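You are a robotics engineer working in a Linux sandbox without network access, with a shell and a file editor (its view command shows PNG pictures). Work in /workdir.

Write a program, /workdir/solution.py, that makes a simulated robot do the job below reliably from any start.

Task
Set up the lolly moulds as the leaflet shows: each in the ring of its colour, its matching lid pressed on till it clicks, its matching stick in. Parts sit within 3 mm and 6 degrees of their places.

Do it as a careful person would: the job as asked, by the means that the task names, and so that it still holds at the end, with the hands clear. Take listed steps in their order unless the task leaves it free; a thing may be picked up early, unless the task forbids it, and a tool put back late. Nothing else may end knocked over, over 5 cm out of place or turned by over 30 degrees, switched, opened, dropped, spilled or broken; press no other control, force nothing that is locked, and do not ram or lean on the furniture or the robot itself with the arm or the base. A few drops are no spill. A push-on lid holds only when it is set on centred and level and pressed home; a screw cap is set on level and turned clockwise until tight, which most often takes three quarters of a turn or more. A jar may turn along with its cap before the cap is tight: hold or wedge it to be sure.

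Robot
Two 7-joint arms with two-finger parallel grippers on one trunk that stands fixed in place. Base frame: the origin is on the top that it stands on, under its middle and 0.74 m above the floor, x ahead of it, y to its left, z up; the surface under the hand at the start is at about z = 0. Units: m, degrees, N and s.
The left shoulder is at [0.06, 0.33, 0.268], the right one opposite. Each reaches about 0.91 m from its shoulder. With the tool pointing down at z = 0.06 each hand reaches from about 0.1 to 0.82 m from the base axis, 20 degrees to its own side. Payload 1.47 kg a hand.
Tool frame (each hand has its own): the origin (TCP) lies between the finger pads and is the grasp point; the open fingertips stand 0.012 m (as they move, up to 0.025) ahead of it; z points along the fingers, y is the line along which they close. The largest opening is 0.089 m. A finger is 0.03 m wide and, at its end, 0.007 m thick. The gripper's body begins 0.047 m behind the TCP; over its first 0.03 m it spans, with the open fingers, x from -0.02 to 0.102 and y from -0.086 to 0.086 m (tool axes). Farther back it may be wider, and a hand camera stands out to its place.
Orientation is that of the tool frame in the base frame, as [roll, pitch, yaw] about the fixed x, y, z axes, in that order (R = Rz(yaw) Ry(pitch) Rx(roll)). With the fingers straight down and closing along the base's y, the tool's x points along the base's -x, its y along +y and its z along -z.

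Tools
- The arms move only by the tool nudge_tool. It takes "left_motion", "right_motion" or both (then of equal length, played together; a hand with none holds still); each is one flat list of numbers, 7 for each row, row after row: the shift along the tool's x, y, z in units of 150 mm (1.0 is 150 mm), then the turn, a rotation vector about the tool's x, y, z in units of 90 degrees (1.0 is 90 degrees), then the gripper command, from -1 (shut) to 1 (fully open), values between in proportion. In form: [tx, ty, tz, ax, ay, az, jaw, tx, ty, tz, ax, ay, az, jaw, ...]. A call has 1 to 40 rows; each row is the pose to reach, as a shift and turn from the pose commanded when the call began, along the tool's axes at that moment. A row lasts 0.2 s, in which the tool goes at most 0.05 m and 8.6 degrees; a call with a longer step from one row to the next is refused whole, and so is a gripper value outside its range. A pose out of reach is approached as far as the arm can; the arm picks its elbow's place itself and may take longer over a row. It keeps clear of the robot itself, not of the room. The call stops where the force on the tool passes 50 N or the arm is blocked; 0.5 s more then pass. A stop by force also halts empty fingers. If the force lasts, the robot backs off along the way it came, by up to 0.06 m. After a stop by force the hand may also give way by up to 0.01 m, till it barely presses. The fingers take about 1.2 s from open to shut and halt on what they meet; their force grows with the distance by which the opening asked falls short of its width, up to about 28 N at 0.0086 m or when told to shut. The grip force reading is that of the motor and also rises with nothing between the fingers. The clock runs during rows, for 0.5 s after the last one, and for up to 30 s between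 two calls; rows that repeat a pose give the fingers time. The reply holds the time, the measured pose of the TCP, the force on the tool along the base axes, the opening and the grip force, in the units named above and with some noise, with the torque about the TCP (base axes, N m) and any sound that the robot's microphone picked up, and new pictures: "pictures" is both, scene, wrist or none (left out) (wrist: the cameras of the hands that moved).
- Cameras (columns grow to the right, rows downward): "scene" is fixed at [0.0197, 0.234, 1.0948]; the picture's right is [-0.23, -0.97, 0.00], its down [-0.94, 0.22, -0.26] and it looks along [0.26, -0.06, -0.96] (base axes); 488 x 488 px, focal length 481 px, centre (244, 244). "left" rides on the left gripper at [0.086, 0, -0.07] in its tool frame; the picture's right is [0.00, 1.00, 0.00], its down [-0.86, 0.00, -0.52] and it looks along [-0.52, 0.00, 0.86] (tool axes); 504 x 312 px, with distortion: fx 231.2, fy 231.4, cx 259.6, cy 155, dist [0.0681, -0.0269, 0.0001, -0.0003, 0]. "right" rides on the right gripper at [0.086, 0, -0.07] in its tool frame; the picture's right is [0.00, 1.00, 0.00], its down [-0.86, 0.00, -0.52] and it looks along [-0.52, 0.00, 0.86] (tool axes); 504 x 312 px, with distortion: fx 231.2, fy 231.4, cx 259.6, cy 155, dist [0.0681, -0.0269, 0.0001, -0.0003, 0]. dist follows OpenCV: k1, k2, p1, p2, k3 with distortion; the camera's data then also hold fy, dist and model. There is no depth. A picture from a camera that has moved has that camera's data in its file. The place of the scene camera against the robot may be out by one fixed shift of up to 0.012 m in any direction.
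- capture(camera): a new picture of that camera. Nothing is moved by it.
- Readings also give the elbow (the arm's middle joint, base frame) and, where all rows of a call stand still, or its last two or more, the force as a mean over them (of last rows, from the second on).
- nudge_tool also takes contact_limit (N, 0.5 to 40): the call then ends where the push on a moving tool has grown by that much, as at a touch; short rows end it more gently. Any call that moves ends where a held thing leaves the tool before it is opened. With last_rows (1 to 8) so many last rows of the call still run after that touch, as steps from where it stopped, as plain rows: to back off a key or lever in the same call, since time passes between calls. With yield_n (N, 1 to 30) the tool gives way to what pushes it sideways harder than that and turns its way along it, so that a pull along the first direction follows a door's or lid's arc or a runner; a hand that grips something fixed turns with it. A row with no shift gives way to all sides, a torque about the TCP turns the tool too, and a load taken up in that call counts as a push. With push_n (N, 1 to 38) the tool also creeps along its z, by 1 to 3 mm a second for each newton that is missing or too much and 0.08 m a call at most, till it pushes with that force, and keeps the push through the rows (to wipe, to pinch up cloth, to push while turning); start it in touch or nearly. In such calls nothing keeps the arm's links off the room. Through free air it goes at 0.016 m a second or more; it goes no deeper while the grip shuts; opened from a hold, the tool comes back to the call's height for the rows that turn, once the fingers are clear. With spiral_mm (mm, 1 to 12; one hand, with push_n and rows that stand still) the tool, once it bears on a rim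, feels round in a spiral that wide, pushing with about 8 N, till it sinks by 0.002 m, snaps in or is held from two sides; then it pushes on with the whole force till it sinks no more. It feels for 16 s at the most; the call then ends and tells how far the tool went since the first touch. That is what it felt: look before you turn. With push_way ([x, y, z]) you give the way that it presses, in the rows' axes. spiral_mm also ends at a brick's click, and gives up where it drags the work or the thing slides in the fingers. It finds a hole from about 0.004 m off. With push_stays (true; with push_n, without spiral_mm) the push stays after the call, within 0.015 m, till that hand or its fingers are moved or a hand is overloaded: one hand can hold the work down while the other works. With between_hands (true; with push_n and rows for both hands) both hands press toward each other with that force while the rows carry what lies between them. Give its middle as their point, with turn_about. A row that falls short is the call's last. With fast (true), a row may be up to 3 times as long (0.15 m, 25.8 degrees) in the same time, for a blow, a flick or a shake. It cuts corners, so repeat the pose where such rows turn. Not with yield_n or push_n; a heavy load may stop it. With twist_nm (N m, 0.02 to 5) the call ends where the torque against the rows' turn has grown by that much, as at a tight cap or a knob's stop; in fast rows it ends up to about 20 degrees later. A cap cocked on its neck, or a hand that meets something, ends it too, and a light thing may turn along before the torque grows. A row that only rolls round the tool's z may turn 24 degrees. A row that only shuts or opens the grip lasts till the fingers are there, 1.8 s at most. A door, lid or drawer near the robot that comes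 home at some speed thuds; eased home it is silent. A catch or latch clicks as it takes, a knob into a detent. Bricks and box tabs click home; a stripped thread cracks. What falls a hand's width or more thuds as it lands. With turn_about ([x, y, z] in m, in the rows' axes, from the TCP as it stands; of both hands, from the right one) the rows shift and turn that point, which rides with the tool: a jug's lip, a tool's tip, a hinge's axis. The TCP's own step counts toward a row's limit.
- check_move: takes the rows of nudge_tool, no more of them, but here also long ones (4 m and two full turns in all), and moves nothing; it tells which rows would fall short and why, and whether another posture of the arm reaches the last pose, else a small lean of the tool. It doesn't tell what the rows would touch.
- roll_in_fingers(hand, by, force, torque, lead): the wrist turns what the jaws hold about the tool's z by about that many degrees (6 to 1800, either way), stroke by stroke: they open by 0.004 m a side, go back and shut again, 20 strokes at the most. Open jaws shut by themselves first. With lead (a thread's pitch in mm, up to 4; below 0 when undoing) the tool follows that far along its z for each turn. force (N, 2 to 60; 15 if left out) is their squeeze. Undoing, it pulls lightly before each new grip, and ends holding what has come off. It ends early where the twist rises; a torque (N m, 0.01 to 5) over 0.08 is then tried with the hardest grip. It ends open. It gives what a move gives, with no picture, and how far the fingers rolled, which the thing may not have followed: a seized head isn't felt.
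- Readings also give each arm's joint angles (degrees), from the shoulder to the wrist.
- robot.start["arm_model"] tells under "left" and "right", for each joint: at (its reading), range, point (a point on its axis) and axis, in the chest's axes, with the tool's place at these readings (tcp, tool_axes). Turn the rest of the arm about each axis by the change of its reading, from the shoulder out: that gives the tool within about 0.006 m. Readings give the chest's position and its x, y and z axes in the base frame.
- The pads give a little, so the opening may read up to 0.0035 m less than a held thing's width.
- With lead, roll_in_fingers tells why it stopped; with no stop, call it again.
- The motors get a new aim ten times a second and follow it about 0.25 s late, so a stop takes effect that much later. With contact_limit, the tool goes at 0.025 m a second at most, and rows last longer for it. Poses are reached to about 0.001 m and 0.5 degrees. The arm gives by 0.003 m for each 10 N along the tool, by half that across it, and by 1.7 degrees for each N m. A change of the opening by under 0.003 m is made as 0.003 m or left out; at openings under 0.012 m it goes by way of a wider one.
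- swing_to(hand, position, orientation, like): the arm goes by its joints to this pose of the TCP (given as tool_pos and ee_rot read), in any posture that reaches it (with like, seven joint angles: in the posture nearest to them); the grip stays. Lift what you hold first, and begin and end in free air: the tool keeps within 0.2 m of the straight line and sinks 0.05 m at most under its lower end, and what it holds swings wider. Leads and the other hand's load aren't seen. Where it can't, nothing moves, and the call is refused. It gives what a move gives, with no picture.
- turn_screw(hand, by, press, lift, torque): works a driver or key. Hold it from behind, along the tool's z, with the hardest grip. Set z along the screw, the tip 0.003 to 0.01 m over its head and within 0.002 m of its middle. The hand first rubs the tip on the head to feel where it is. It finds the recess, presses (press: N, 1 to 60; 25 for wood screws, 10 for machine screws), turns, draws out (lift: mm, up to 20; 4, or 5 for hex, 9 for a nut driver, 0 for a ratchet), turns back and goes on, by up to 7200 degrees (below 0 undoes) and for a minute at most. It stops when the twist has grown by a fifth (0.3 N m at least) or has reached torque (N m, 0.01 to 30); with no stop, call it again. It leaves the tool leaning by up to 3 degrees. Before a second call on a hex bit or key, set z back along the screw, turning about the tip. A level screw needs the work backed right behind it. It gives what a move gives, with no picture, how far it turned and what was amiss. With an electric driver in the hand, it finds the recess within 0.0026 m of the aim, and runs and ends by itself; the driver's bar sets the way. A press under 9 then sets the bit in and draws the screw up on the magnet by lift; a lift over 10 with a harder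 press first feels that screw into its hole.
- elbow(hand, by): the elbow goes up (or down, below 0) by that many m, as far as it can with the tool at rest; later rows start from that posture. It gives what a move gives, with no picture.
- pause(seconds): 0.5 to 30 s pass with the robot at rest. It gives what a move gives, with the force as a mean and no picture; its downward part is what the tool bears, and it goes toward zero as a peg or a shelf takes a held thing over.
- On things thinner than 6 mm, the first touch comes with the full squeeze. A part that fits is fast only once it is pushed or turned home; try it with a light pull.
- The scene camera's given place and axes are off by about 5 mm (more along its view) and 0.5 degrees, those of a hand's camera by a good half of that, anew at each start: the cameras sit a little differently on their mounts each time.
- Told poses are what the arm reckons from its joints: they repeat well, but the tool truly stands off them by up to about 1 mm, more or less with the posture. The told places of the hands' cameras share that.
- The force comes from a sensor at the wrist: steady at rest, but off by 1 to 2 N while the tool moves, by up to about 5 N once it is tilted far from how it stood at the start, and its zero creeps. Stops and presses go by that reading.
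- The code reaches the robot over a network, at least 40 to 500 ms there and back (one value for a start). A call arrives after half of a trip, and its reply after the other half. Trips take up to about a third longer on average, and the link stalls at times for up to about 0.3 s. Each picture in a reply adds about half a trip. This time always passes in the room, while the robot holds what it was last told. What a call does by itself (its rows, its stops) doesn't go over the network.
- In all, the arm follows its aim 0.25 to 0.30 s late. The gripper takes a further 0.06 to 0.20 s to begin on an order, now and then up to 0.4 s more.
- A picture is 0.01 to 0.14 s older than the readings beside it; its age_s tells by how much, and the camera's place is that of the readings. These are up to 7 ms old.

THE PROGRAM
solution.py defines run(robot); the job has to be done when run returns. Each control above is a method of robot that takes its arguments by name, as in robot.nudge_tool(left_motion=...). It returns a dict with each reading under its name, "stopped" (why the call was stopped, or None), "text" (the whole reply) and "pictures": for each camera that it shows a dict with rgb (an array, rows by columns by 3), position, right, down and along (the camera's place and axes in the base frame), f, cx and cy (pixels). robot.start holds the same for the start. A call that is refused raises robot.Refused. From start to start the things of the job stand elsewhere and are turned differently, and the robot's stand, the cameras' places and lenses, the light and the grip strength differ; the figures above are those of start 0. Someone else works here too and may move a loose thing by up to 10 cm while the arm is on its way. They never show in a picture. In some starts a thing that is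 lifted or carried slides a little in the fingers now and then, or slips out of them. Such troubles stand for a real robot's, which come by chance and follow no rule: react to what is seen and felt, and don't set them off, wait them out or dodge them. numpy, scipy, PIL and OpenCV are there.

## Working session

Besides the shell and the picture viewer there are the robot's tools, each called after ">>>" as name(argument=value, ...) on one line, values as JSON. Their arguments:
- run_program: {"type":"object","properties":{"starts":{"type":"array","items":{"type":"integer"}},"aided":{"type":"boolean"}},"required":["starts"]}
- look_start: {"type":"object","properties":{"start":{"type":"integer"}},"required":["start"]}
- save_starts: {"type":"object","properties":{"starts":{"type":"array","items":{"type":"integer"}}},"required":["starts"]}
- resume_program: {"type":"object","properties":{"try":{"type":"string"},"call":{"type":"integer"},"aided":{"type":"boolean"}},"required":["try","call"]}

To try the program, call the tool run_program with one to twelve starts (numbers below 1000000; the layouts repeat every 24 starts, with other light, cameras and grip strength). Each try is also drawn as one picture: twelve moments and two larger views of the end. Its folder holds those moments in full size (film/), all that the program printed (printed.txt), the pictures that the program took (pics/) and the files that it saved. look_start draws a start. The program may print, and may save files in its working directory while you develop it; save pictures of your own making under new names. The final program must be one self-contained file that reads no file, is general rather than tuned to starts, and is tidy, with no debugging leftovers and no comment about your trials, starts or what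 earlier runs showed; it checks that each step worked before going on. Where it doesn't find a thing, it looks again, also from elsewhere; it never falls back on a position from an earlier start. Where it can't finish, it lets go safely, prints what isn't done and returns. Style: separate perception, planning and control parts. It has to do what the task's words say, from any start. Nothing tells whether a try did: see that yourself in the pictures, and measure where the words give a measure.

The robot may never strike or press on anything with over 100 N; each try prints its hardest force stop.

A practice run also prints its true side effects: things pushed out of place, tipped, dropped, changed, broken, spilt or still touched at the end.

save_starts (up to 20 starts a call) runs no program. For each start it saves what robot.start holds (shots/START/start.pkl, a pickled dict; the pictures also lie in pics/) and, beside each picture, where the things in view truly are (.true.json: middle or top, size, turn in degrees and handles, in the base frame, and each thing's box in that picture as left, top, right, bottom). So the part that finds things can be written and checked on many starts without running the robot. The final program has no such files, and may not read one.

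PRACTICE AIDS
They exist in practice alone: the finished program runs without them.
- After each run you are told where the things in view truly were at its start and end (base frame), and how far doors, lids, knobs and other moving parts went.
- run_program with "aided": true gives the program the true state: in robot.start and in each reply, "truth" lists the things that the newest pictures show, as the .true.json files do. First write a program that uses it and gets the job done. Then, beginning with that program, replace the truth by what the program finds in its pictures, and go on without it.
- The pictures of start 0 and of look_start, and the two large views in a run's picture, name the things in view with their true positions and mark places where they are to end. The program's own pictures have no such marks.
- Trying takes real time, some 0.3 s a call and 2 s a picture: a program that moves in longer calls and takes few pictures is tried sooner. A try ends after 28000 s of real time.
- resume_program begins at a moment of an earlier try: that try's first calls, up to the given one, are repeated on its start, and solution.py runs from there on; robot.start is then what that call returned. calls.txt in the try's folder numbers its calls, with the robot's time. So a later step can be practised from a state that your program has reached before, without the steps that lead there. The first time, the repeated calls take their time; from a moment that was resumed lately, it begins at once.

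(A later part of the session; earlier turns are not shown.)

```bash
cd /workdir && wc -l src/*.py && cat build.sh && cat src/10_model.py
```

```text
   424 src/10_model.py
   649 src/20_perception.py
   422 src/30_planning.py
   110 src/40_control.py
   108 src/45_motion.py
   318 src/50_job.py
  2031 total
#!/bin/bash
cd /workdir
cat src/[0-9]*.py > dev/core.py
if [ "$1" = final ]; then grep -v '# DEV$' dev/core.py > solution.py; else cat dev/core.py dev/rec_tail.py > solution.py; fi
if [ "$1" = drop ]; then echo "DROP = $2; SEED = ${3:-0}; STEPS = ${4:-3}" >> solution.py; fi
python3 -m py_compile solution.py
"""Sets up the lolly mould set: moulds into their rings, lids pressed on, sticks in.

The file has five parts: the model of the things and the robot, perception, planning, control,
and the job that ties them together. Lengths are in m; angles are in radians unless named degrees.
"""
import heapq
from collections import namedtuple
from contextlib import suppress
from dataclasses import dataclass, field
from itertools import combinations, product

import cv2
import numpy as np
from scipy.spatial.transform import Rotation

# ======================================================================================
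# Model: the things, the room and the robot
# ======================================================================================

UP = np.array([0.0, 0.0, 1.0])
HANDS = ("left", "right")
HUES = {"red": 2, "orange": 25, "yellow": 48, "green": 130, "blue": 215, "purple": 275}
COLOURS = tuple(HUES)

# A shape is a solid of revolution: convex pieces, each a list of (height over the foot, radius).
Shape = namedtuple("Shape", "name pieces")
MOULD = Shape("mould", (((0.0, 0.015), (0.075, 0.021)),))
LID = Shape("lid", (((0.0, 0.024), (0.014, 0.024)), ((0.014, 0.008), (0.024, 0.008))))
STICK = Shape("stick", (((0.0, 0.001), (0.005, 0.003), (0.066, 0.003)),
                        ((0.066, 0.010), (0.069, 0.010)),
                        ((0.069, 0.0065), (0.096, 0.0065), (0.099, 0.004))))
MOULD_TOP = Shape("mould", (((0.035, 0.0178), (0.075, 0.021)),))
STICK_HEAD = Shape("stick", STICK.pieces[1:])
STICK_BLADE = Shape("stick", STICK.pieces[:2])
RING = Shape("ring", (((0.0, 0.029),),))
WHOLE = {"mould": MOULD, "lid": LID, "stick": STICK}
SHOWN_AT_FIRST = {"ring": RING, "stick": STICK_HEAD, "mould": MOULD, "lid": LID}
SHOWN_SEATED = {"mould": MOULD_TOP, "lid": LID, "stick": STICK_HEAD}
SHOWN_HELD = {"mould": MOULD, "lid": LID, "stick": STICK_BLADE}
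SEATED_ON = {"mould": "ring", "lid": "mould", "stick": "lid"}

RING_HOLE = 0.021
RING_PITCH = 0.068
STAND_SIZE = np.array([0.212, 0.144, 0.041])
HOLDER_SIZE = np.array([0.244, 0.060, 0.080])
HOLDER_RAIL = 0.034
LEAFLET_WIDTH = 0.42
LEAFLET_HEIGHT = 0.265
LEAFLET_LEAN = 0.5
REST_HEIGHT = {"mould": 0.0, "lid": 0.0, "stick": 0.014, "ring": STAND_SIZE[2]}
SEAT_HEIGHT = {"mould": 0.006, "lid": 0.071, "stick": 0.029}
MOUTH_HEIGHT = {"mould": 0.041, "lid": 0.081, "stick": 0.095}

UPPER_ARM = np.array([0.0525, 0.0, 0.293])
FOREARM = np.array([-0.0775, 0.0, 0.3426])
WRIST = np.array([-0.076, 0.0, 0.2468])
TOOL_AT_ZERO = np.diag([-1.0, -1.0, 1.0])
FULL_OPENING = 0.089

# Capsules (link, end, end, radius) of the right arm at zero angles, from its shoulder.
LINK_CAPSULES = (
    (0, (0, 0, -0.25), (0, 0, -0.21), 0.072), (0, (0, 0, -0.17), (0, 0, -0.13), 0.066),
    (0, (0, 0, -0.09), (0, 0, -0.05), 0.061), (1, (0, 0, 0), (0, 0.05, 0), 0.052),
    (2, (0, 0.082, 0), (0, 0.082, 0.11), 0.050), (2, (0, 0.04, 0.12), (0, 0, 0.12), 0.050),
    (2, (0, 0, 0.16), (0, 0, 0.20), 0.048), (3, (0.015, 0.012, 0.24), (0.0525, 0.012, 0.293), 0.048),
    (4, (0.0525, -0.03, 0.293), (0.0525, -0.076, 0.293), 0.049),
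    (4, (0.015, -0.076, 0.335), (-0.025, -0.076, 0.38), 0.047),
    (4, (-0.025, -0.04, 0.385), (-0.025, 0, 0.39), 0.045), (4, (-0.025, 0, 0.44), (-0.025, 0, 0.49), 0.043),
    (5, (-0.025, -0.025, 0.53), (-0.025, -0.06, 0.57), 0.038),
    (5, (-0.025, -0.06, 0.60), (-0.025, -0.06, 0.636), 0.038),
    (6, (-0.025, 0, 0.636), (-0.101, 0, 0.636), 0.044), (6, (-0.101, 0, 0.67), (-0.101, 0, 0.71), 0.042))
# Spheres in the tool frame, wider than the hand, that the robot will not bring up to its own parts.
HAND_GUARD = np.array([(-0.04, 0.0, -0.09, 0.041), (0.005, 0.034, -0.105, 0.047), (0.005, -0.034, -0.105, 0.047),
                       (0.003, 0.059, -0.067, 0.020), (0.003, -0.059, -0.067, 0.020)])
MAST_CAPSULES = (((0, 0, 0.02), (0, 0, 0.05), 0.052), ((0, 0, 0.11), (-0.25, 0, 0.85), 0.022))


def log(*words):  # DEV
    pass  # DEV
def other(hand):
    return HANDS[1 - HANDS.index(hand)]


def unit(vector):
    return vector / np.linalg.norm(vector, axis=-1, keepdims=True)


def turn(vector):
    """The rotation matrix of a rotation vector."""
    return Rotation.from_rotvec(vector).as_matrix()


def about(axis, angles):
    """Rotation matrices about the y axis (1) or the z axis (2) for an array of angles."""
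    angles = np.asarray(angles, float)
    i, j = (axis + 1) % 3, (axis + 2) % 3
    matrices = np.zeros(angles.shape + (3, 3))
    matrices[..., axis, axis] = 1
    matrices[..., i, i] = matrices[..., j, j] = np.cos(angles)
    matrices[..., j, i] = np.sin(angles)
    matrices[..., i, j] = -np.sin(angles)
    return matrices


def shortest_turn(start, end):
    """The least rotation that takes one unit vector to another."""
    cross = np.cross(start, end)
    sine = np.linalg.norm(cross)
    if sine < 1e-9:
        return np.eye(3) if start @ end > 0 else turn(np.pi * unit(np.cross(start, [0.6, 0.8, 0.1])))
    return turn(cross / sine * np.arctan2(sine, start @ end))


def angle_between(a, b):
    return float(np.arccos(np.clip(a @ b, -1, 1)))


def beads(start, end, spacing):
    """Points from start to end, at most the spacing apart."""
    start, end = np.array(start, float), np.array(end, float)
    return np.linspace(start, end, int(np.ceil(np.linalg.norm(end - start) / spacing)) + 1)


def fingertip_reach(opening):
    """How far the fingertips stand ahead of the TCP: the fingers swing on 55 mm links."""
    return np.sqrt(0.055 ** 2 - (opening / 2 - 0.009) ** 2) - 0.0297


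@dataclass
class Pose:
    position: np.ndarray
    axes: np.ndarray

    def shifted(self, shift):
        return Pose(self.position + shift, self.axes)

    def inverse(self):
        return Pose(-self.axes.T @ self.position, self.axes.T)


@dataclass
class Body:
    """A round coloured thing: the middle of its foot and the way of its axis."""
    shape: Shape
    colour: str
    foot: np.ndarray
    axis: np.ndarray = field(default_factory=UP.copy)

    @property
    def name(self):
        return self.shape.name

    @property
    def key(self):
        return self.name, self.colour

    @property
    def height(self):
        return self.shape.pieces[-1][-1][0]

    @property
    def middle(self):
        return self.at((self.shape.pieces[0][0][0] + self.height) / 2)

    @property
    def tilt(self):
        return angle_between(self.axis, UP)

    @property
    def lowest(self):
        return np.vstack(self.rims())[:, 2].min()

    def at(self, height):
        return self.foot + height * self.axis

    def carried(self, pose):
        """The body as seen from outside a frame with that pose."""
        return Body(self.shape, self.colour, pose.position + pose.axes @ self.foot, pose.axes @ self.axis)

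    def placed(self, foot, axis=UP):
        return Body(self.shape, self.colour, np.array(foot, float), np.array(axis, float))

    def shown_as(self, shape):
        return Body(shape, self.colour, self.foot, self.axis)

    def rims(self, count=40):
        """Points on the circles that bound each convex piece."""
        angles = np.linspace(0, 2 * np.pi, count, endpoint=False)
        circle = np.column_stack([np.cos(angles), np.sin(angles)]) @ shortest_turn(UP, self.axis)[:, :2].T
        return [np.vstack([self.at(height) + radius * circle for height, radius in piece])
                for piece in self.shape.pieces]

    def spheres(self):
        """Small spheres (x, y, z, radius) that cover the body's surface."""
        points = [beads(a, b, 0.015) for rim in self.rims(8) for a, b in zip(rim[:8], rim[-8:])]
        return np.column_stack([np.vstack(points), np.full(sum(map(len, points)), 0.002)])


Box = namedtuple("Box", "frame half")


def box_distance(points, box):
    outside = np.abs((points - box.frame.position) @ box.frame.axes) - box.half
    return np.linalg.norm(np.maximum(outside, 0), axis=-1) + np.minimum(outside.max(-1), 0)


def box_corners(box):
    """The corners of a box, as far as it is above the table."""
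    corners = box.frame.position + (list(product((-1, 1), repeat=3)) * box.half) @ box.frame.axes.T
    return np.maximum(corners, [-np.inf, -np.inf, 0])


def row_frame(points):
    """The middle of some points on the table, and axes with x along their longest way."""
    points = np.array(points)[:, :2]
    way = np.linalg.svd(points - points.mean(0))[2][0]
    return Pose(np.append(points.mean(0), 0.0), about(2, np.arctan2(way[1], way[0])))


class World:
    """What is known of the room. Until they are measured, walls and leaflet are taken to be close."""

    def __init__(self):
        self.bodies = {}
        self.seated = set()
        self.slots = {}
        self.strays = {}
        self.tried = []
        self.side_wall, self.far_wall = -0.46, 0.7
        self.leaflet = Pose(np.array([0.45, 0.0, 0.0]), np.eye(3))
        self.leaflet_width = 2.0

    def put(self, *bodies):
        for body in bodies:
            self.bodies[body.key] = body
            self.strays.pop(body.key, None)
            if body.shape is STICK_HEAD and abs(body.foot[2] - REST_HEIGHT["stick"]) < 0.002:
                self._note_slot(body)

    def put_seated(self, part):
        self.put(self.seat(part).shown_as(SHOWN_SEATED[part.name]))
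        self.seated.add(part.key)

    def lose(self, body):
        """Notes that a part has left its known place, and must be looked for near it."""
        self.bodies.pop(body.key, None)
        self.seated.discard(body.key)
        self.strays[body.key] = body.middle

    def rings(self):
        return [body for body in self.bodies.values() if body.shape is RING]

    def _note_slot(self, stick):
        """Notes where a stick stands in the holder. If it stands elsewhere than before, so does the holder."""
        shift = stick.foot - self.slots.setdefault(stick.colour, stick.foot)
        for colour in self.slots if np.linalg.norm(shift) > 0.01 else [stick.colour]:
            self.slots[colour] = self.slots[colour] + shift

    def stand(self):
        """The rings and all that sits in them."""
        return self.rings() + [self.bodies[key] for key in self.seated]

    def stand_middle(self):
        return np.mean([ring.foot for ring in self.rings()], 0)

    def loose(self):
        return [body for key, body in self.bodies.items() if body.shape is not RING and key not in self.seated]

    def missing(self):
        return [(name, colour) for name in SHOWN_AT_FIRST for colour in COLOURS if (name, colour) not in self.bodies]

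    def can_seat(self, key):
        """Whether the step before is done for that part."""
        name, colour = key
        return name == "mould" or (SEATED_ON[name], colour) in self.seated

    def seat(self, part):
        """The part where it belongs: in its ring, or on the part of the step before."""
        base = self.bodies[SEATED_ON[part.name], part.colour]
        return part.placed(np.append(base.foot[:2], SEAT_HEIGHT[part.name]))

    def furniture(self):
        """The stand and the stick holder, as boxes that are mirrored in the table."""
        boxes = []
        if self.rings():
            boxes.append(Box(row_frame([ring.foot for ring in self.rings()]), STAND_SIZE * [0.5, 0.5, 1]))
        if len(self.slots) > 1:
            frame = row_frame(list(self.slots.values()))
            boxes.append(Box(frame, np.array([HOLDER_SIZE[0] / 2, HOLDER_RAIL / 2, HOLDER_SIZE[2]])))
            boxes.append(Box(frame, np.array([HOLDER_SIZE[0] / 2, HOLDER_SIZE[1] / 2, 0.012])))
        return boxes

    def leaflet_distance(self, points):
        x, y, z = np.moveaxis((points - self.leaflet.position) @ self.leaflet.axes, -1, 0)
        return np.max([(LEAFLET_LEAN * z - x) / np.hypot(1, LEAFLET_LEAN), np.abs(y) - self.leaflet_width / 2,
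                       z - LEAFLET_HEIGHT], 0)

    def leaflet_gap(self, start, end):
        """How near a straight line comes to the leaflet."""
        return self.leaflet_distance(beads(start, end, 0.01)).min()


def hand_spheres(opening):
    """Spheres (x, y, z, radius) in the tool frame that cover the gripper and its camera."""
    tip, half = fingertip_reach(opening), opening / 2
    side = [(x, half + 0.004 + back / 12, tip - 0.004 - back, 0.0045 + back / 12)
            for x in (-0.011, 0, 0.011) for back in (0, 0.012, 0.024)]
    side += [(x, half + out, tip - back, 0.012)
             for x in (-0.007, 0.007) for out, back in ((0.011, 0.045), (0.027, 0.062))]
    side += [(0, half / 2 + 0.033, -0.062, 0.018), (0, 0.04, -0.09, 0.022),
             (0, 0.018, -0.077, 0.030), (0, 0.014, -0.11, 0.039)]
    middle = [(0, 0, -0.15, 0.042), (0.086, 0, -0.073, 0.025), (0.058, 0, -0.1, 0.015), (-0.04, 0, -0.165, 0.013)]
    return np.vstack([side, np.array(side) * [1, -1, 1, 1], middle])


class Arm:
    """The kinematics of one arm, for arrays of postures. The left arm mirrors the right one."""

    def __init__(self, hand, model, chest):
        self.side = 1.0 if hand == "right" else -1.0
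        self.signs = np.array([self.side, 1] * 3 + [self.side])
        self.shoulder = np.array(chest) + model["point"][0]
        self.low, self.high = np.radians(model["range"]).T
        spheres = [(link, *point * [1, self.side, 1], radius)
                   for link, a, b, radius in LINK_CAPSULES for point in beads(a, b, 0.045)]
        self.links = np.array([sphere[0] for sphere in spheres])
        self.centres = np.array([sphere[1:4] for sphere in spheres])
        self.radii = np.array([sphere[4] for sphere in spheres])
        wrist = UPPER_ARM + FOREARM
        self.pivots = np.array([[0, 0, 0]] * 3 + [UPPER_ARM, wrist, wrist, wrist + WRIST])

    def frames(self, postures):
        """Each link's rotation and shift from its place at zero angles."""
        axes = [np.tile(np.eye(3), (len(postures), 1, 1))]
        shifts = [np.tile(self.shoulder, (len(postures), 1))]
        for joint, pivot in enumerate(self.pivots):
            axes.append(axes[-1] @ about(1 if joint % 2 else 2, postures[:, joint] * self.signs[joint]))
            shifts.append(shifts[-1] + (axes[-2] - axes[-1]) @ pivot)
        return np.stack(axes, 1), np.stack(shifts, 1)

    def tools(self, postures):
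        axes, shifts = self.frames(postures)
        return axes[:, 7] @ self.pivots[6] + shifts[:, 7], axes[:, 7] @ TOOL_AT_ZERO

    def tool(self, posture):
        positions, axes = self.tools(posture[None])
        return Pose(positions[0], axes[0])

    def link_centres(self, postures):
        axes, shifts = self.frames(postures)
        return np.einsum("nsij,sj->nsi", axes[:, self.links], self.centres) + shifts[:, self.links]

    def spheres(self, posture, opening):
        """Spheres (x, y, z, radius) that cover the arm and its hand."""
        tool, hand = self.tool(posture), hand_spheres(opening)
        hand[:, :3] = tool.position + hand[:, :3] @ tool.axes.T
        return np.vstack([np.column_stack([self.link_centres(posture[None])[0], self.radii]), hand])

    def alike(self, one, another):
        """Whether two postures put the elbow, the forearm and the tool at nearly the same places."""
        pair = np.array([one, another])
        positions, axes = self.tools(pair)
        return (np.linalg.norm(np.subtract(*self.link_centres(pair)), axis=1)[self.links > 2].max() < 0.035
                and np.linalg.norm(np.subtract(*positions)) < 0.005 and np.abs(np.subtract(*axes)).max() < 0.03)

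    def room_in_joints(self, postures):
        return np.minimum(postures - self.low, self.high - postures).min(-1)

    def solutions(self, positions, axes):
        """Postures within the joint ranges for some tool poses, and the pose that each belongs to.

        With the last joint fixed, the wrist's middle is known and the rest follows in closed form.
        """
        last = np.radians(np.arange(-168, 169, 4.0))
        owner = np.repeat(np.arange(len(positions)), len(last))
        q7 = np.tile(last, len(positions))
        hand = axes[owner] @ TOOL_AT_ZERO @ about(2, -q7)
        wrist = positions[owner] - hand @ WRIST - self.shoulder
        upper, fore = np.linalg.norm(UPPER_ARM), np.linalg.norm(FOREARM)
        bend = ((wrist ** 2).sum(1) - upper ** 2 - fore ** 2) / (2 * upper * fore)
        q4 = np.arccos(np.clip(bend, -1, 1)) + angle_between(UPPER_ARM / upper, FOREARM / fore)
        from_forearm = about(1, -q4) @ UPPER_ARM + FOREARM
        from_hand = np.einsum("nji,nj->ni", hand, wrist)
        lean = from_forearm[:, 2] / np.hypot(from_hand[:, 0], from_hand[:, 2])
        exists = (np.abs(bend) < 0.985) & (np.abs(lean) < 1)
        postures = []
        for flip in (1, -1):
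            q6 = flip * np.arccos(np.clip(lean, -1, 1)) - np.arctan2(from_hand[:, 0], from_hand[:, 2])
            seen = np.einsum("nij,nj->ni", about(1, q6), from_hand)
            q5 = np.arctan2(0, from_forearm[:, 0]) - np.arctan2(seen[:, 1], seen[:, 0])
            top = hand @ about(1, -q6) @ about(2, -q5) @ about(1, -q4)
            for back in (1, -1):
                q1 = np.arctan2(back * top[:, 1, 2], back * top[:, 0, 2])
                q2 = back * np.arccos(np.clip(top[:, 2, 2], -1, 1))
                q3 = np.arctan2(back * top[:, 2, 1], -back * top[:, 2, 0])
                postures.append(np.column_stack([q1, q2, q3, q4, q5, q6, q7]))
        postures = np.vstack(postures) * self.signs
        postures = (postures - self.low) % (2 * np.pi) + self.low
        good = np.tile(exists, 4) & (self.room_in_joints(postures) > np.radians(4))
        return postures[good], np.tile(owner, 4)[good]

    def follow(self, postures, positions, axes, rounds=3):
        """The postures that the least joint motion leads to near tool poses, and how far they miss."""
        for _ in range(rounds):
            links, shifts = self.frames(postures)
            pivots = np.einsum("njab,jb->nja", links[:, 1:], self.pivots) + shifts[:, 1:]
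            ways = np.stack([links[:, j + 1, :, 1 if j % 2 else 2] * self.signs[j] for j in range(7)], 1)
            jacobian = np.concatenate([np.cross(ways, pivots[:, 6:] - pivots), ways], 2)
            off = Rotation.from_matrix(axes @ (links[:, 7] @ TOOL_AT_ZERO).transpose(0, 2, 1)).as_rotvec()
            error = np.hstack([positions - pivots[:, 6], off])
            normal = jacobian.transpose(0, 2, 1) @ jacobian + 1e-5 * np.eye(6)
            step = (jacobian @ np.linalg.solve(normal, error[..., None]))[..., 0]
            postures = postures + step / np.maximum(1, np.abs(step).max(1, keepdims=True) / 0.4)
        return postures, np.linalg.norm(self.tools(postures)[0] - positions, axis=1)


def wrist_family(postures):
    """0 for a wrist that is bent the usual way, else 1 or -1 by the way that the forearm is rolled over."""
    return np.where(postures[..., 5] > np.radians(-15), 0, np.sign(postures[..., 4]))


MAST = np.array([(*point, radius) for a, b, radius in MAST_CAPSULES for point in beads(a, b, 0.025)])
MAST_PLATE = Box(Pose(np.array([-0.025, 0.0, 0.104]), np.eye(3)), np.array([0.098, 0.026, 0.011]))
```

```bash
cd /workdir && cat src/50_job.py
```

```text
# ======================================================================================
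# The job: what to look at, and what to do in which order
# ======================================================================================

LOOK_ROUND = np.radians([-120, 0, 120])
VIEWPOINTS = (("right", 0.34, -0.2), ("left", 0.34, 0.22), ("right", 0.32, -0.44), ("left", 0.32, 0.44),
              ("right", 0.34, 0.0), ("right", 0.26, -0.6), ("right", 0.47, -0.1), ("left", 0.47, 0.15))
PRESS_FORCES = (26, 38)
# How far above its seat a part may come to a stop and still be in it, for it may have slid down in the fingers.
SEATED_WITHIN = {"mould": 0.015, "lid": 0.007, "stick": 0.015}
ATTEMPTS = 6
PASSES = 3
MOST_KNOCKS = 2


class Lookout:
    """Takes pictures with the hand cameras, and keeps what is known of the world up to date."""

    def __init__(self, motion, first_pictures):
        self.motion, self.world = motion, motion.world
        self.cameras = {hand: Camera(first_pictures[hand]) for hand in HANDS}
        self.doubted = np.zeros(3)

    def view(self):
        motion, hand = self.motion, self.motion.hand
        own = motion.spheres(hand)[:np.sum(motion.arms[hand].links < 5)]
        return View(motion.control.picture(hand), self.cameras[hand], motion.tool(), motion.control.opening(hand),
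                    np.vstack([own, motion.spheres(other(hand)), MAST]))

    def look(self):
        """Takes a picture, sees how the load sits in the fingers, and makes sure that no other part has moved."""
        view, load = self.view(), self.motion.load
        if load:
            if not self.motion.holds():
                raise Setback("it slipped from the fingers")
            self.motion.load = load._replace(part=fit_held(view, load.part, load.grasp.tip, self.world))
            self.world.put(self.motion.load.part.carried(view.tool))
        if review(view, self.world, load and load.part.key):
            raise Setback("something has been moved")
        return view

    def look_round(self, hand, places):
        """Takes three pictures, turning the wrist between them, at the first place with room for it."""
        motion = self.motion
        if not motion.load:
            motion.work_with(hand)
        space, present = motion.space(), motion.posture()
        for place in places:
            poses = [Pose(np.array(place), downward(heading)) for heading in HEADINGS]
            for stroke in space.strokes(poses, np.zeros((len(poses), 1, 3)), present)[:12:4]:
                postures = np.tile(stroke.posture, (len(LOOK_ROUND), 1))
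                postures[:, 6] = LOOK_ROUND * (-1 if present[6] > 0 else 1)
                if stroke.cost < 4 and space.gaps(postures).min() > LEAST_GAP and motion.travel(postures[0]):
                    return [self.view() for posture in postures if motion.travel(posture)]
        return []

    def look_from(self, viewpoint):
        hand, x, y = viewpoint
        return self.look_round(hand, [(x + ahead, y, 0.3) for ahead in (0, 0.04, 0.08)])

    def look_over(self, point, hand=None, heights=(0.22,)):
        """Pictures from close over a point on the table; unless a hand is named, with the one on that side."""
        hand = hand or ("left" if point[1] > 0 else "right")
        away = unit((point - self.motion.arms[hand].shoulder) * [1, 1, 0])
        shifts = [far * way for far in (0, 0.05, 0.1, 0.15, 0.2) for way in (away, np.eye(3)[0], -away)]
        return self.look_round(hand, [np.append(point[:2], z) + shift for shift in shifts[2:] for z in heights])

    def survey(self):
        """Finds the room's limits and all the things, and learns how the cameras sit."""
        views = self.look_from(VIEWPOINTS[0]) + self.look_from(VIEWPOINTS[1])
        measure_room(views, self.world)
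        take_stock(views, self.world)
        for viewpoint in VIEWPOINTS[2:]:
            if self.world.missing():
                views += self.look_from(viewpoint)
                take_stock(views, self.world)
        if not self.world.rings():
            raise Setback("the stand was not found")
        for hand in (self.motion.hand, other(self.motion.hand)):
            views += self.look_over(self.world.stand_middle(), hand)
            calibrate(self.cameras[hand], [view for view in views if view.camera is self.cameras[hand]], self.world)
        take_stock(views, self.world)

    def search(self, key):
        """Looks for a part in any pose: from over its last place, then from one viewpoint after another."""
        last = self.world.strays.pop(key, None)
        views = [] if last is None else self.look_over(last)
        may_sit = key[0] != "lid" and self.world.can_seat(key)
        for viewpoint in (*VIEWPOINTS, None):
            if views and may_sit and sits(views, self.world.seat(resting(*key)), self.world):
                return self.world.put_seated(resting(*key))
            if views and (part := find_anyhow(views, key, self.world)):
                return self.inspect(part, views) if part.tilt else self.world.put(part)
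            views += self.look_from(viewpoint) if viewpoint else []

    def inspect(self, part, views):
        """Looks at a fallen part from as low as there is room, where its outline tells more of how it lies."""
        self.world.put(part)
        views = views + self.look_over(part.middle, heights=(0.1, 0.14, 0.18, 0.22))
        self.world.lose(part)
        self.world.put(find_anyhow(views, part.key, self.world) or part)

    def sight(self, view, part):
        """Measures where a part is that should be near its known place.

        That place stands if the view is too flat to tell, or if it was doubted before and a search bore it out.
        """
        if unit(part.middle - view.position)[2] > -0.5:
            return part
        fit = refine([view], [part], TURNING_ON_TABLE, self.world)
        log('sight', part.key, ((fit.bodies[0].foot - part.foot) * 1000).round(1), round(fit.support, 2), fit.in_sight, (fit.bodies[0].foot * 1000).round(1))  # DEV
        if fit.support > 0.55 and fit.in_sight >= 20:
            self.world.put(*fit.bodies)
            return fit.bodies[0]
        if np.linalg.norm(part.middle - self.doubted) < 0.004:
            return part
        self.doubted = part.middle
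        self.world.lose(part)
        raise Setback("it is not where it was")

    def sight_seat(self, view, part):
        """Measures where the stand is, and what the part is to sit on."""
        world = self.world
        fit = refine([view], world.stand(), TURNING_ON_TABLE, world, (8, 4, 2))
        log('stand', ((fit.bodies[0].foot - world.stand()[0].foot) * 1000).round(1), round(fit.support, 2), fit.in_sight)  # DEV
        if fit.support < 0.5 or fit.in_sight < 80:
            find_stand([view], world)
            raise Setback("the stand is not where it was")
        world.put(*fit.bodies)
        if part.name != "mould":
            base = world.bodies[SEATED_ON[part.name], part.colour]
            fit = refine([view], [base], 0.05 * ON_TABLE, world, (4, 2))
            log('base', base.key, ((fit.bodies[0].foot - base.foot) * 1000).round(1), round(fit.support, 2), fit.in_sight, 'to ring', ((fit.bodies[0].foot - world.bodies['ring', base.colour].foot) * 1000).round(1)[:2])  # DEV
            if fit.support < 0.3 and fit.in_sight >= 15:
                if base.name == "mould":
                    world.lose(base)
                raise Setback("its mould does not stand straight")
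            world.put(*fit.bodies)
        return world.seat(part)

    def confirm(self, views, key):
        """Gives up a seated part if it is seen not to be there. For a lid its click counts."""
        part = self.world.bodies[key]
        if sits(views, part, self.world) is False and part.name != "lid":
            self.world.lose(part)
            raise Setback("it is not seen in its place")


class Job:
    def __init__(self, robot):
        start = robot.start
        arms = {hand: Arm(hand, start["arm_model"][hand], start["chest position"]) for hand in HANDS}
        self.world = World()
        self.control = Control(robot)
        self.planner = Planner(self.world, arms, self.control.posture)
        self.motion = Motion(self.control, arms, self.world)
        self.lookout = Lookout(self.motion, start["pictures"])
        spheres = self.motion.spheres("right")
        self.world.side_wall = min(self.world.side_wall, (spheres[:, 1] - spheres[:, 3]).min() - 0.005)

    def pick(self, part, plan):
        """Takes a part, looking at it from above and again from just short of it."""
        motion, lookout, grasp = self.motion, self.lookout, plan.grasp
        motion.work_with(plan.hand)
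        stroke = motion.reach(self.planner.picks(plan.hand, part, grasp, plan.wrist))
        aim = held(part, grasp)
        self.control.grip(plan.hand, grasp.width + grasp.play)
        view = lookout.look()
        if colour_share(view, part, self.world) is not None:
            part = lookout.sight(view, part)
        motion.hover(stroke, aligned(stroke.work.axes, aim, part))
        part = lookout.sight(lookout.look(), part)
        work = aligned(stroke.work.axes, aim, part)
        short = motion.touch(stroke, work)
        if short > 0.003 or abs(self.control.grip(plan.hand, 0.0) - grasp.width) > 0.005:
            self.world.lose(part)
            raise Setback("the fingers did not close on it")
        taken = part.carried(motion.tool().inverse())
        taken.foot[1], taken.axis[1] = aim.foot[1], aim.axis[1]
        log('held', self.control.opening(plan.hand), (taken.foot * 1000).round(1), np.degrees(taken.axis[:2]).round(1))  # DEV
        motion.load = Load(grasp, aim.placed(taken.foot, unit(taken.axis)), stroke._replace(work=work))
        motion.leave()

    def seat(self):
        """Puts the load in its place, if this hand can do so with this grasp."""
        motion, lookout, (grasp, part, _) = self.motion, self.lookout, self.motion.load
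        strokes = grasp.seats and self.world.can_seat(part.key) and self.planner.placings(
            motion.hand, part, grasp, wrist_family(motion.posture()), self.world.seat(part))
        if not strokes:
            return
        stroke = motion.reach(strokes)
        target = lookout.sight_seat(lookout.look(), part)
        work, clicks = aligned(stroke.work.axes, motion.load.part, target), self.control.clicks
        motion.hover(stroke, work)
        short = motion.touch(stroke, work, 0.003)
        log('high', round(short * 1000, 1))  # DEV
        if part.name == "stick" and abs(short + SEAT_HEIGHT["stick"] - MOUTH_HEIGHT["stick"]) < 0.006:
            self.control.push(motion.hand, 8, spiral_mm=5)
            short = motion.tool().position[2] - work.position[2]
        if short > SEATED_WITHIN[part.name] or not motion.holds():
            raise Setback("it did not go in")
        if part.name == "lid":
            self.press_home(clicks)
        motion.release()
        self.world.put_seated(part)
        motion.leave()
        lookout.confirm([lookout.view()], part.key)

    def press_home(self, clicks_before):
        for force in PRESS_FORCES:
            self.control.push(self.motion.hand, force)
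            if self.control.clicks > clicks_before:
                return
        raise Setback("it did not click")

    def set_down(self):
        """Leaves the load at a stopover on the table, to be taken afresh."""
        motion, (grasp, part, origin) = self.motion, self.motion.load
        for tilt in release_tilts(part.carried(origin.work)):
            if strokes := self.planner.stopover(motion.hand, part, grasp, wrist_family(motion.posture()), tilt):
                return self.lower(motion.reach(strokes))

    def put_back(self):
        self.lower(self.motion.reach([self.motion.load.origin]))

    def lower(self, stroke):
        """Goes gently down a stroke until the load rests, and lets go of it."""
        motion, part = self.motion, self.motion.load.part
        self.lookout.look()
        work = stroke.work.shifted(part.carried(stroke.work).foot - motion.load.part.carried(stroke.work).foot)
        gentle = stroke._replace(way=stroke.way[1:])
        motion.hover(gentle, work)
        if motion.touch(gentle, work, 0.005) > 0.012:
            raise Setback("something is in the way")
        self.world.lose(motion.release())
        motion.leave()

    def let_go(self):
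        """The last resort: lowers the load where it is, until it rests on something."""
        motion, tool = self.motion, self.motion.tool()
        motion.way_out = [tool, tool]
        self.control.feel(motion.hand, tool.shifted(-(motion.load.part.carried(tool).lowest + 0.005) * UP))
        self.world.lose(motion.release())
        motion.leave()

    def attempt(self, key, step, *arguments):
        """Does a step. After a setback it notes a lost load, frees the fingers and draws the hand back."""
        motion, control = self.motion, self.control
        try:
            step(*arguments)
        except Setback as setback:
            print(f"{key[1]} {key[0]}: {setback}")
            control.wait()
            if motion.load and not motion.holds():
                self.world.lose(motion.load.part.carried(motion.tool()))
                motion.load = None
            with suppress(Setback):
                if not motion.load and control.jaws[motion.hand] == 0:
                    control.grip(motion.hand, control.opening(motion.hand) + PLAY)
                motion.leave()

    def set_up(self, key):
        """Tries to get one part seated, and ends with the hand empty."""
        world = self.world
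        world.tried.clear()
        for _ in range(ATTEMPTS):
            for stray in {*world.strays, key} - set(world.bodies):
                self.attempt(stray, self.lookout.search, stray)
            if self.control.knocks >= MOST_KNOCKS:
                raise Setback("the arm keeps meeting something that it has not seen")
            if key not in world.bodies or key in world.seated or not world.can_seat(key):
                return
            part = world.bodies[key]
            plan = self.planner.choose(part, self.motion.hand)
            log('==', key, (part.foot * 1000).round(), plan)  # DEV
            if plan is None:
                print(f"{key[1]} {key[0]}: out of reach for now")
                return
            if not plan.grasp.seats or plan.grasp.tilt or plan.wrist: log('special', key, part.foot.round(3), plan.hand, plan.wrist, round(np.degrees(plan.grasp.tilt)), plan.grasp.seats)  # DEV
            self.attempt(key, self.pick, part, plan)
            for step in (self.seat, self.seat, self.seat, self.set_down, self.set_down, self.put_back, self.let_go):
                if self.motion.load:
                    self.attempt(key, step)

    def to_do(self, name):
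        """The parts of one kind whose turn it is, from the working hand's side of the table to the other."""
        world, side = self.world, self.motion.arms[self.motion.hand].side
        keys = [(name, colour) for colour in COLOURS if (name, colour) not in world.seated and world.can_seat((name, colour))]
        return sorted(keys, key=lambda key: side * world.bodies[key].foot[1] if key in world.bodies else np.inf)

    def run(self):
        """Follows the leaflet's steps in their order, and has a last look at the result."""
        self.lookout.survey()
        for steps in range(1, len(WHOLE) + 1):
            for name in list(WHOLE)[:steps] * PASSES:
                for key in self.to_do(name):
                    self.set_up(key)
        views = self.lookout.look_over(self.world.stand_middle(), self.motion.hand)
        for key in sorted(key for key in self.world.seated if key[0] == "stick"):
            self.attempt(key, self.lookout.confirm, views, key)
            self.set_up(key)

    def finish(self):
        with suppress(Setback):
            self.motion.travel(PARK)
        left = [f"{colour} {name}" for name in WHOLE for colour in COLOURS if (name, colour) not in self.world.seated]
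        print("Not done: " + ", ".join(left) if left else "All six moulds are set up.")


def run(robot):
    job = Job(robot)
    try:
        job.run()
    except Setback as setback:
        print(f"Stopped: {setback}")
    job.finish()
```

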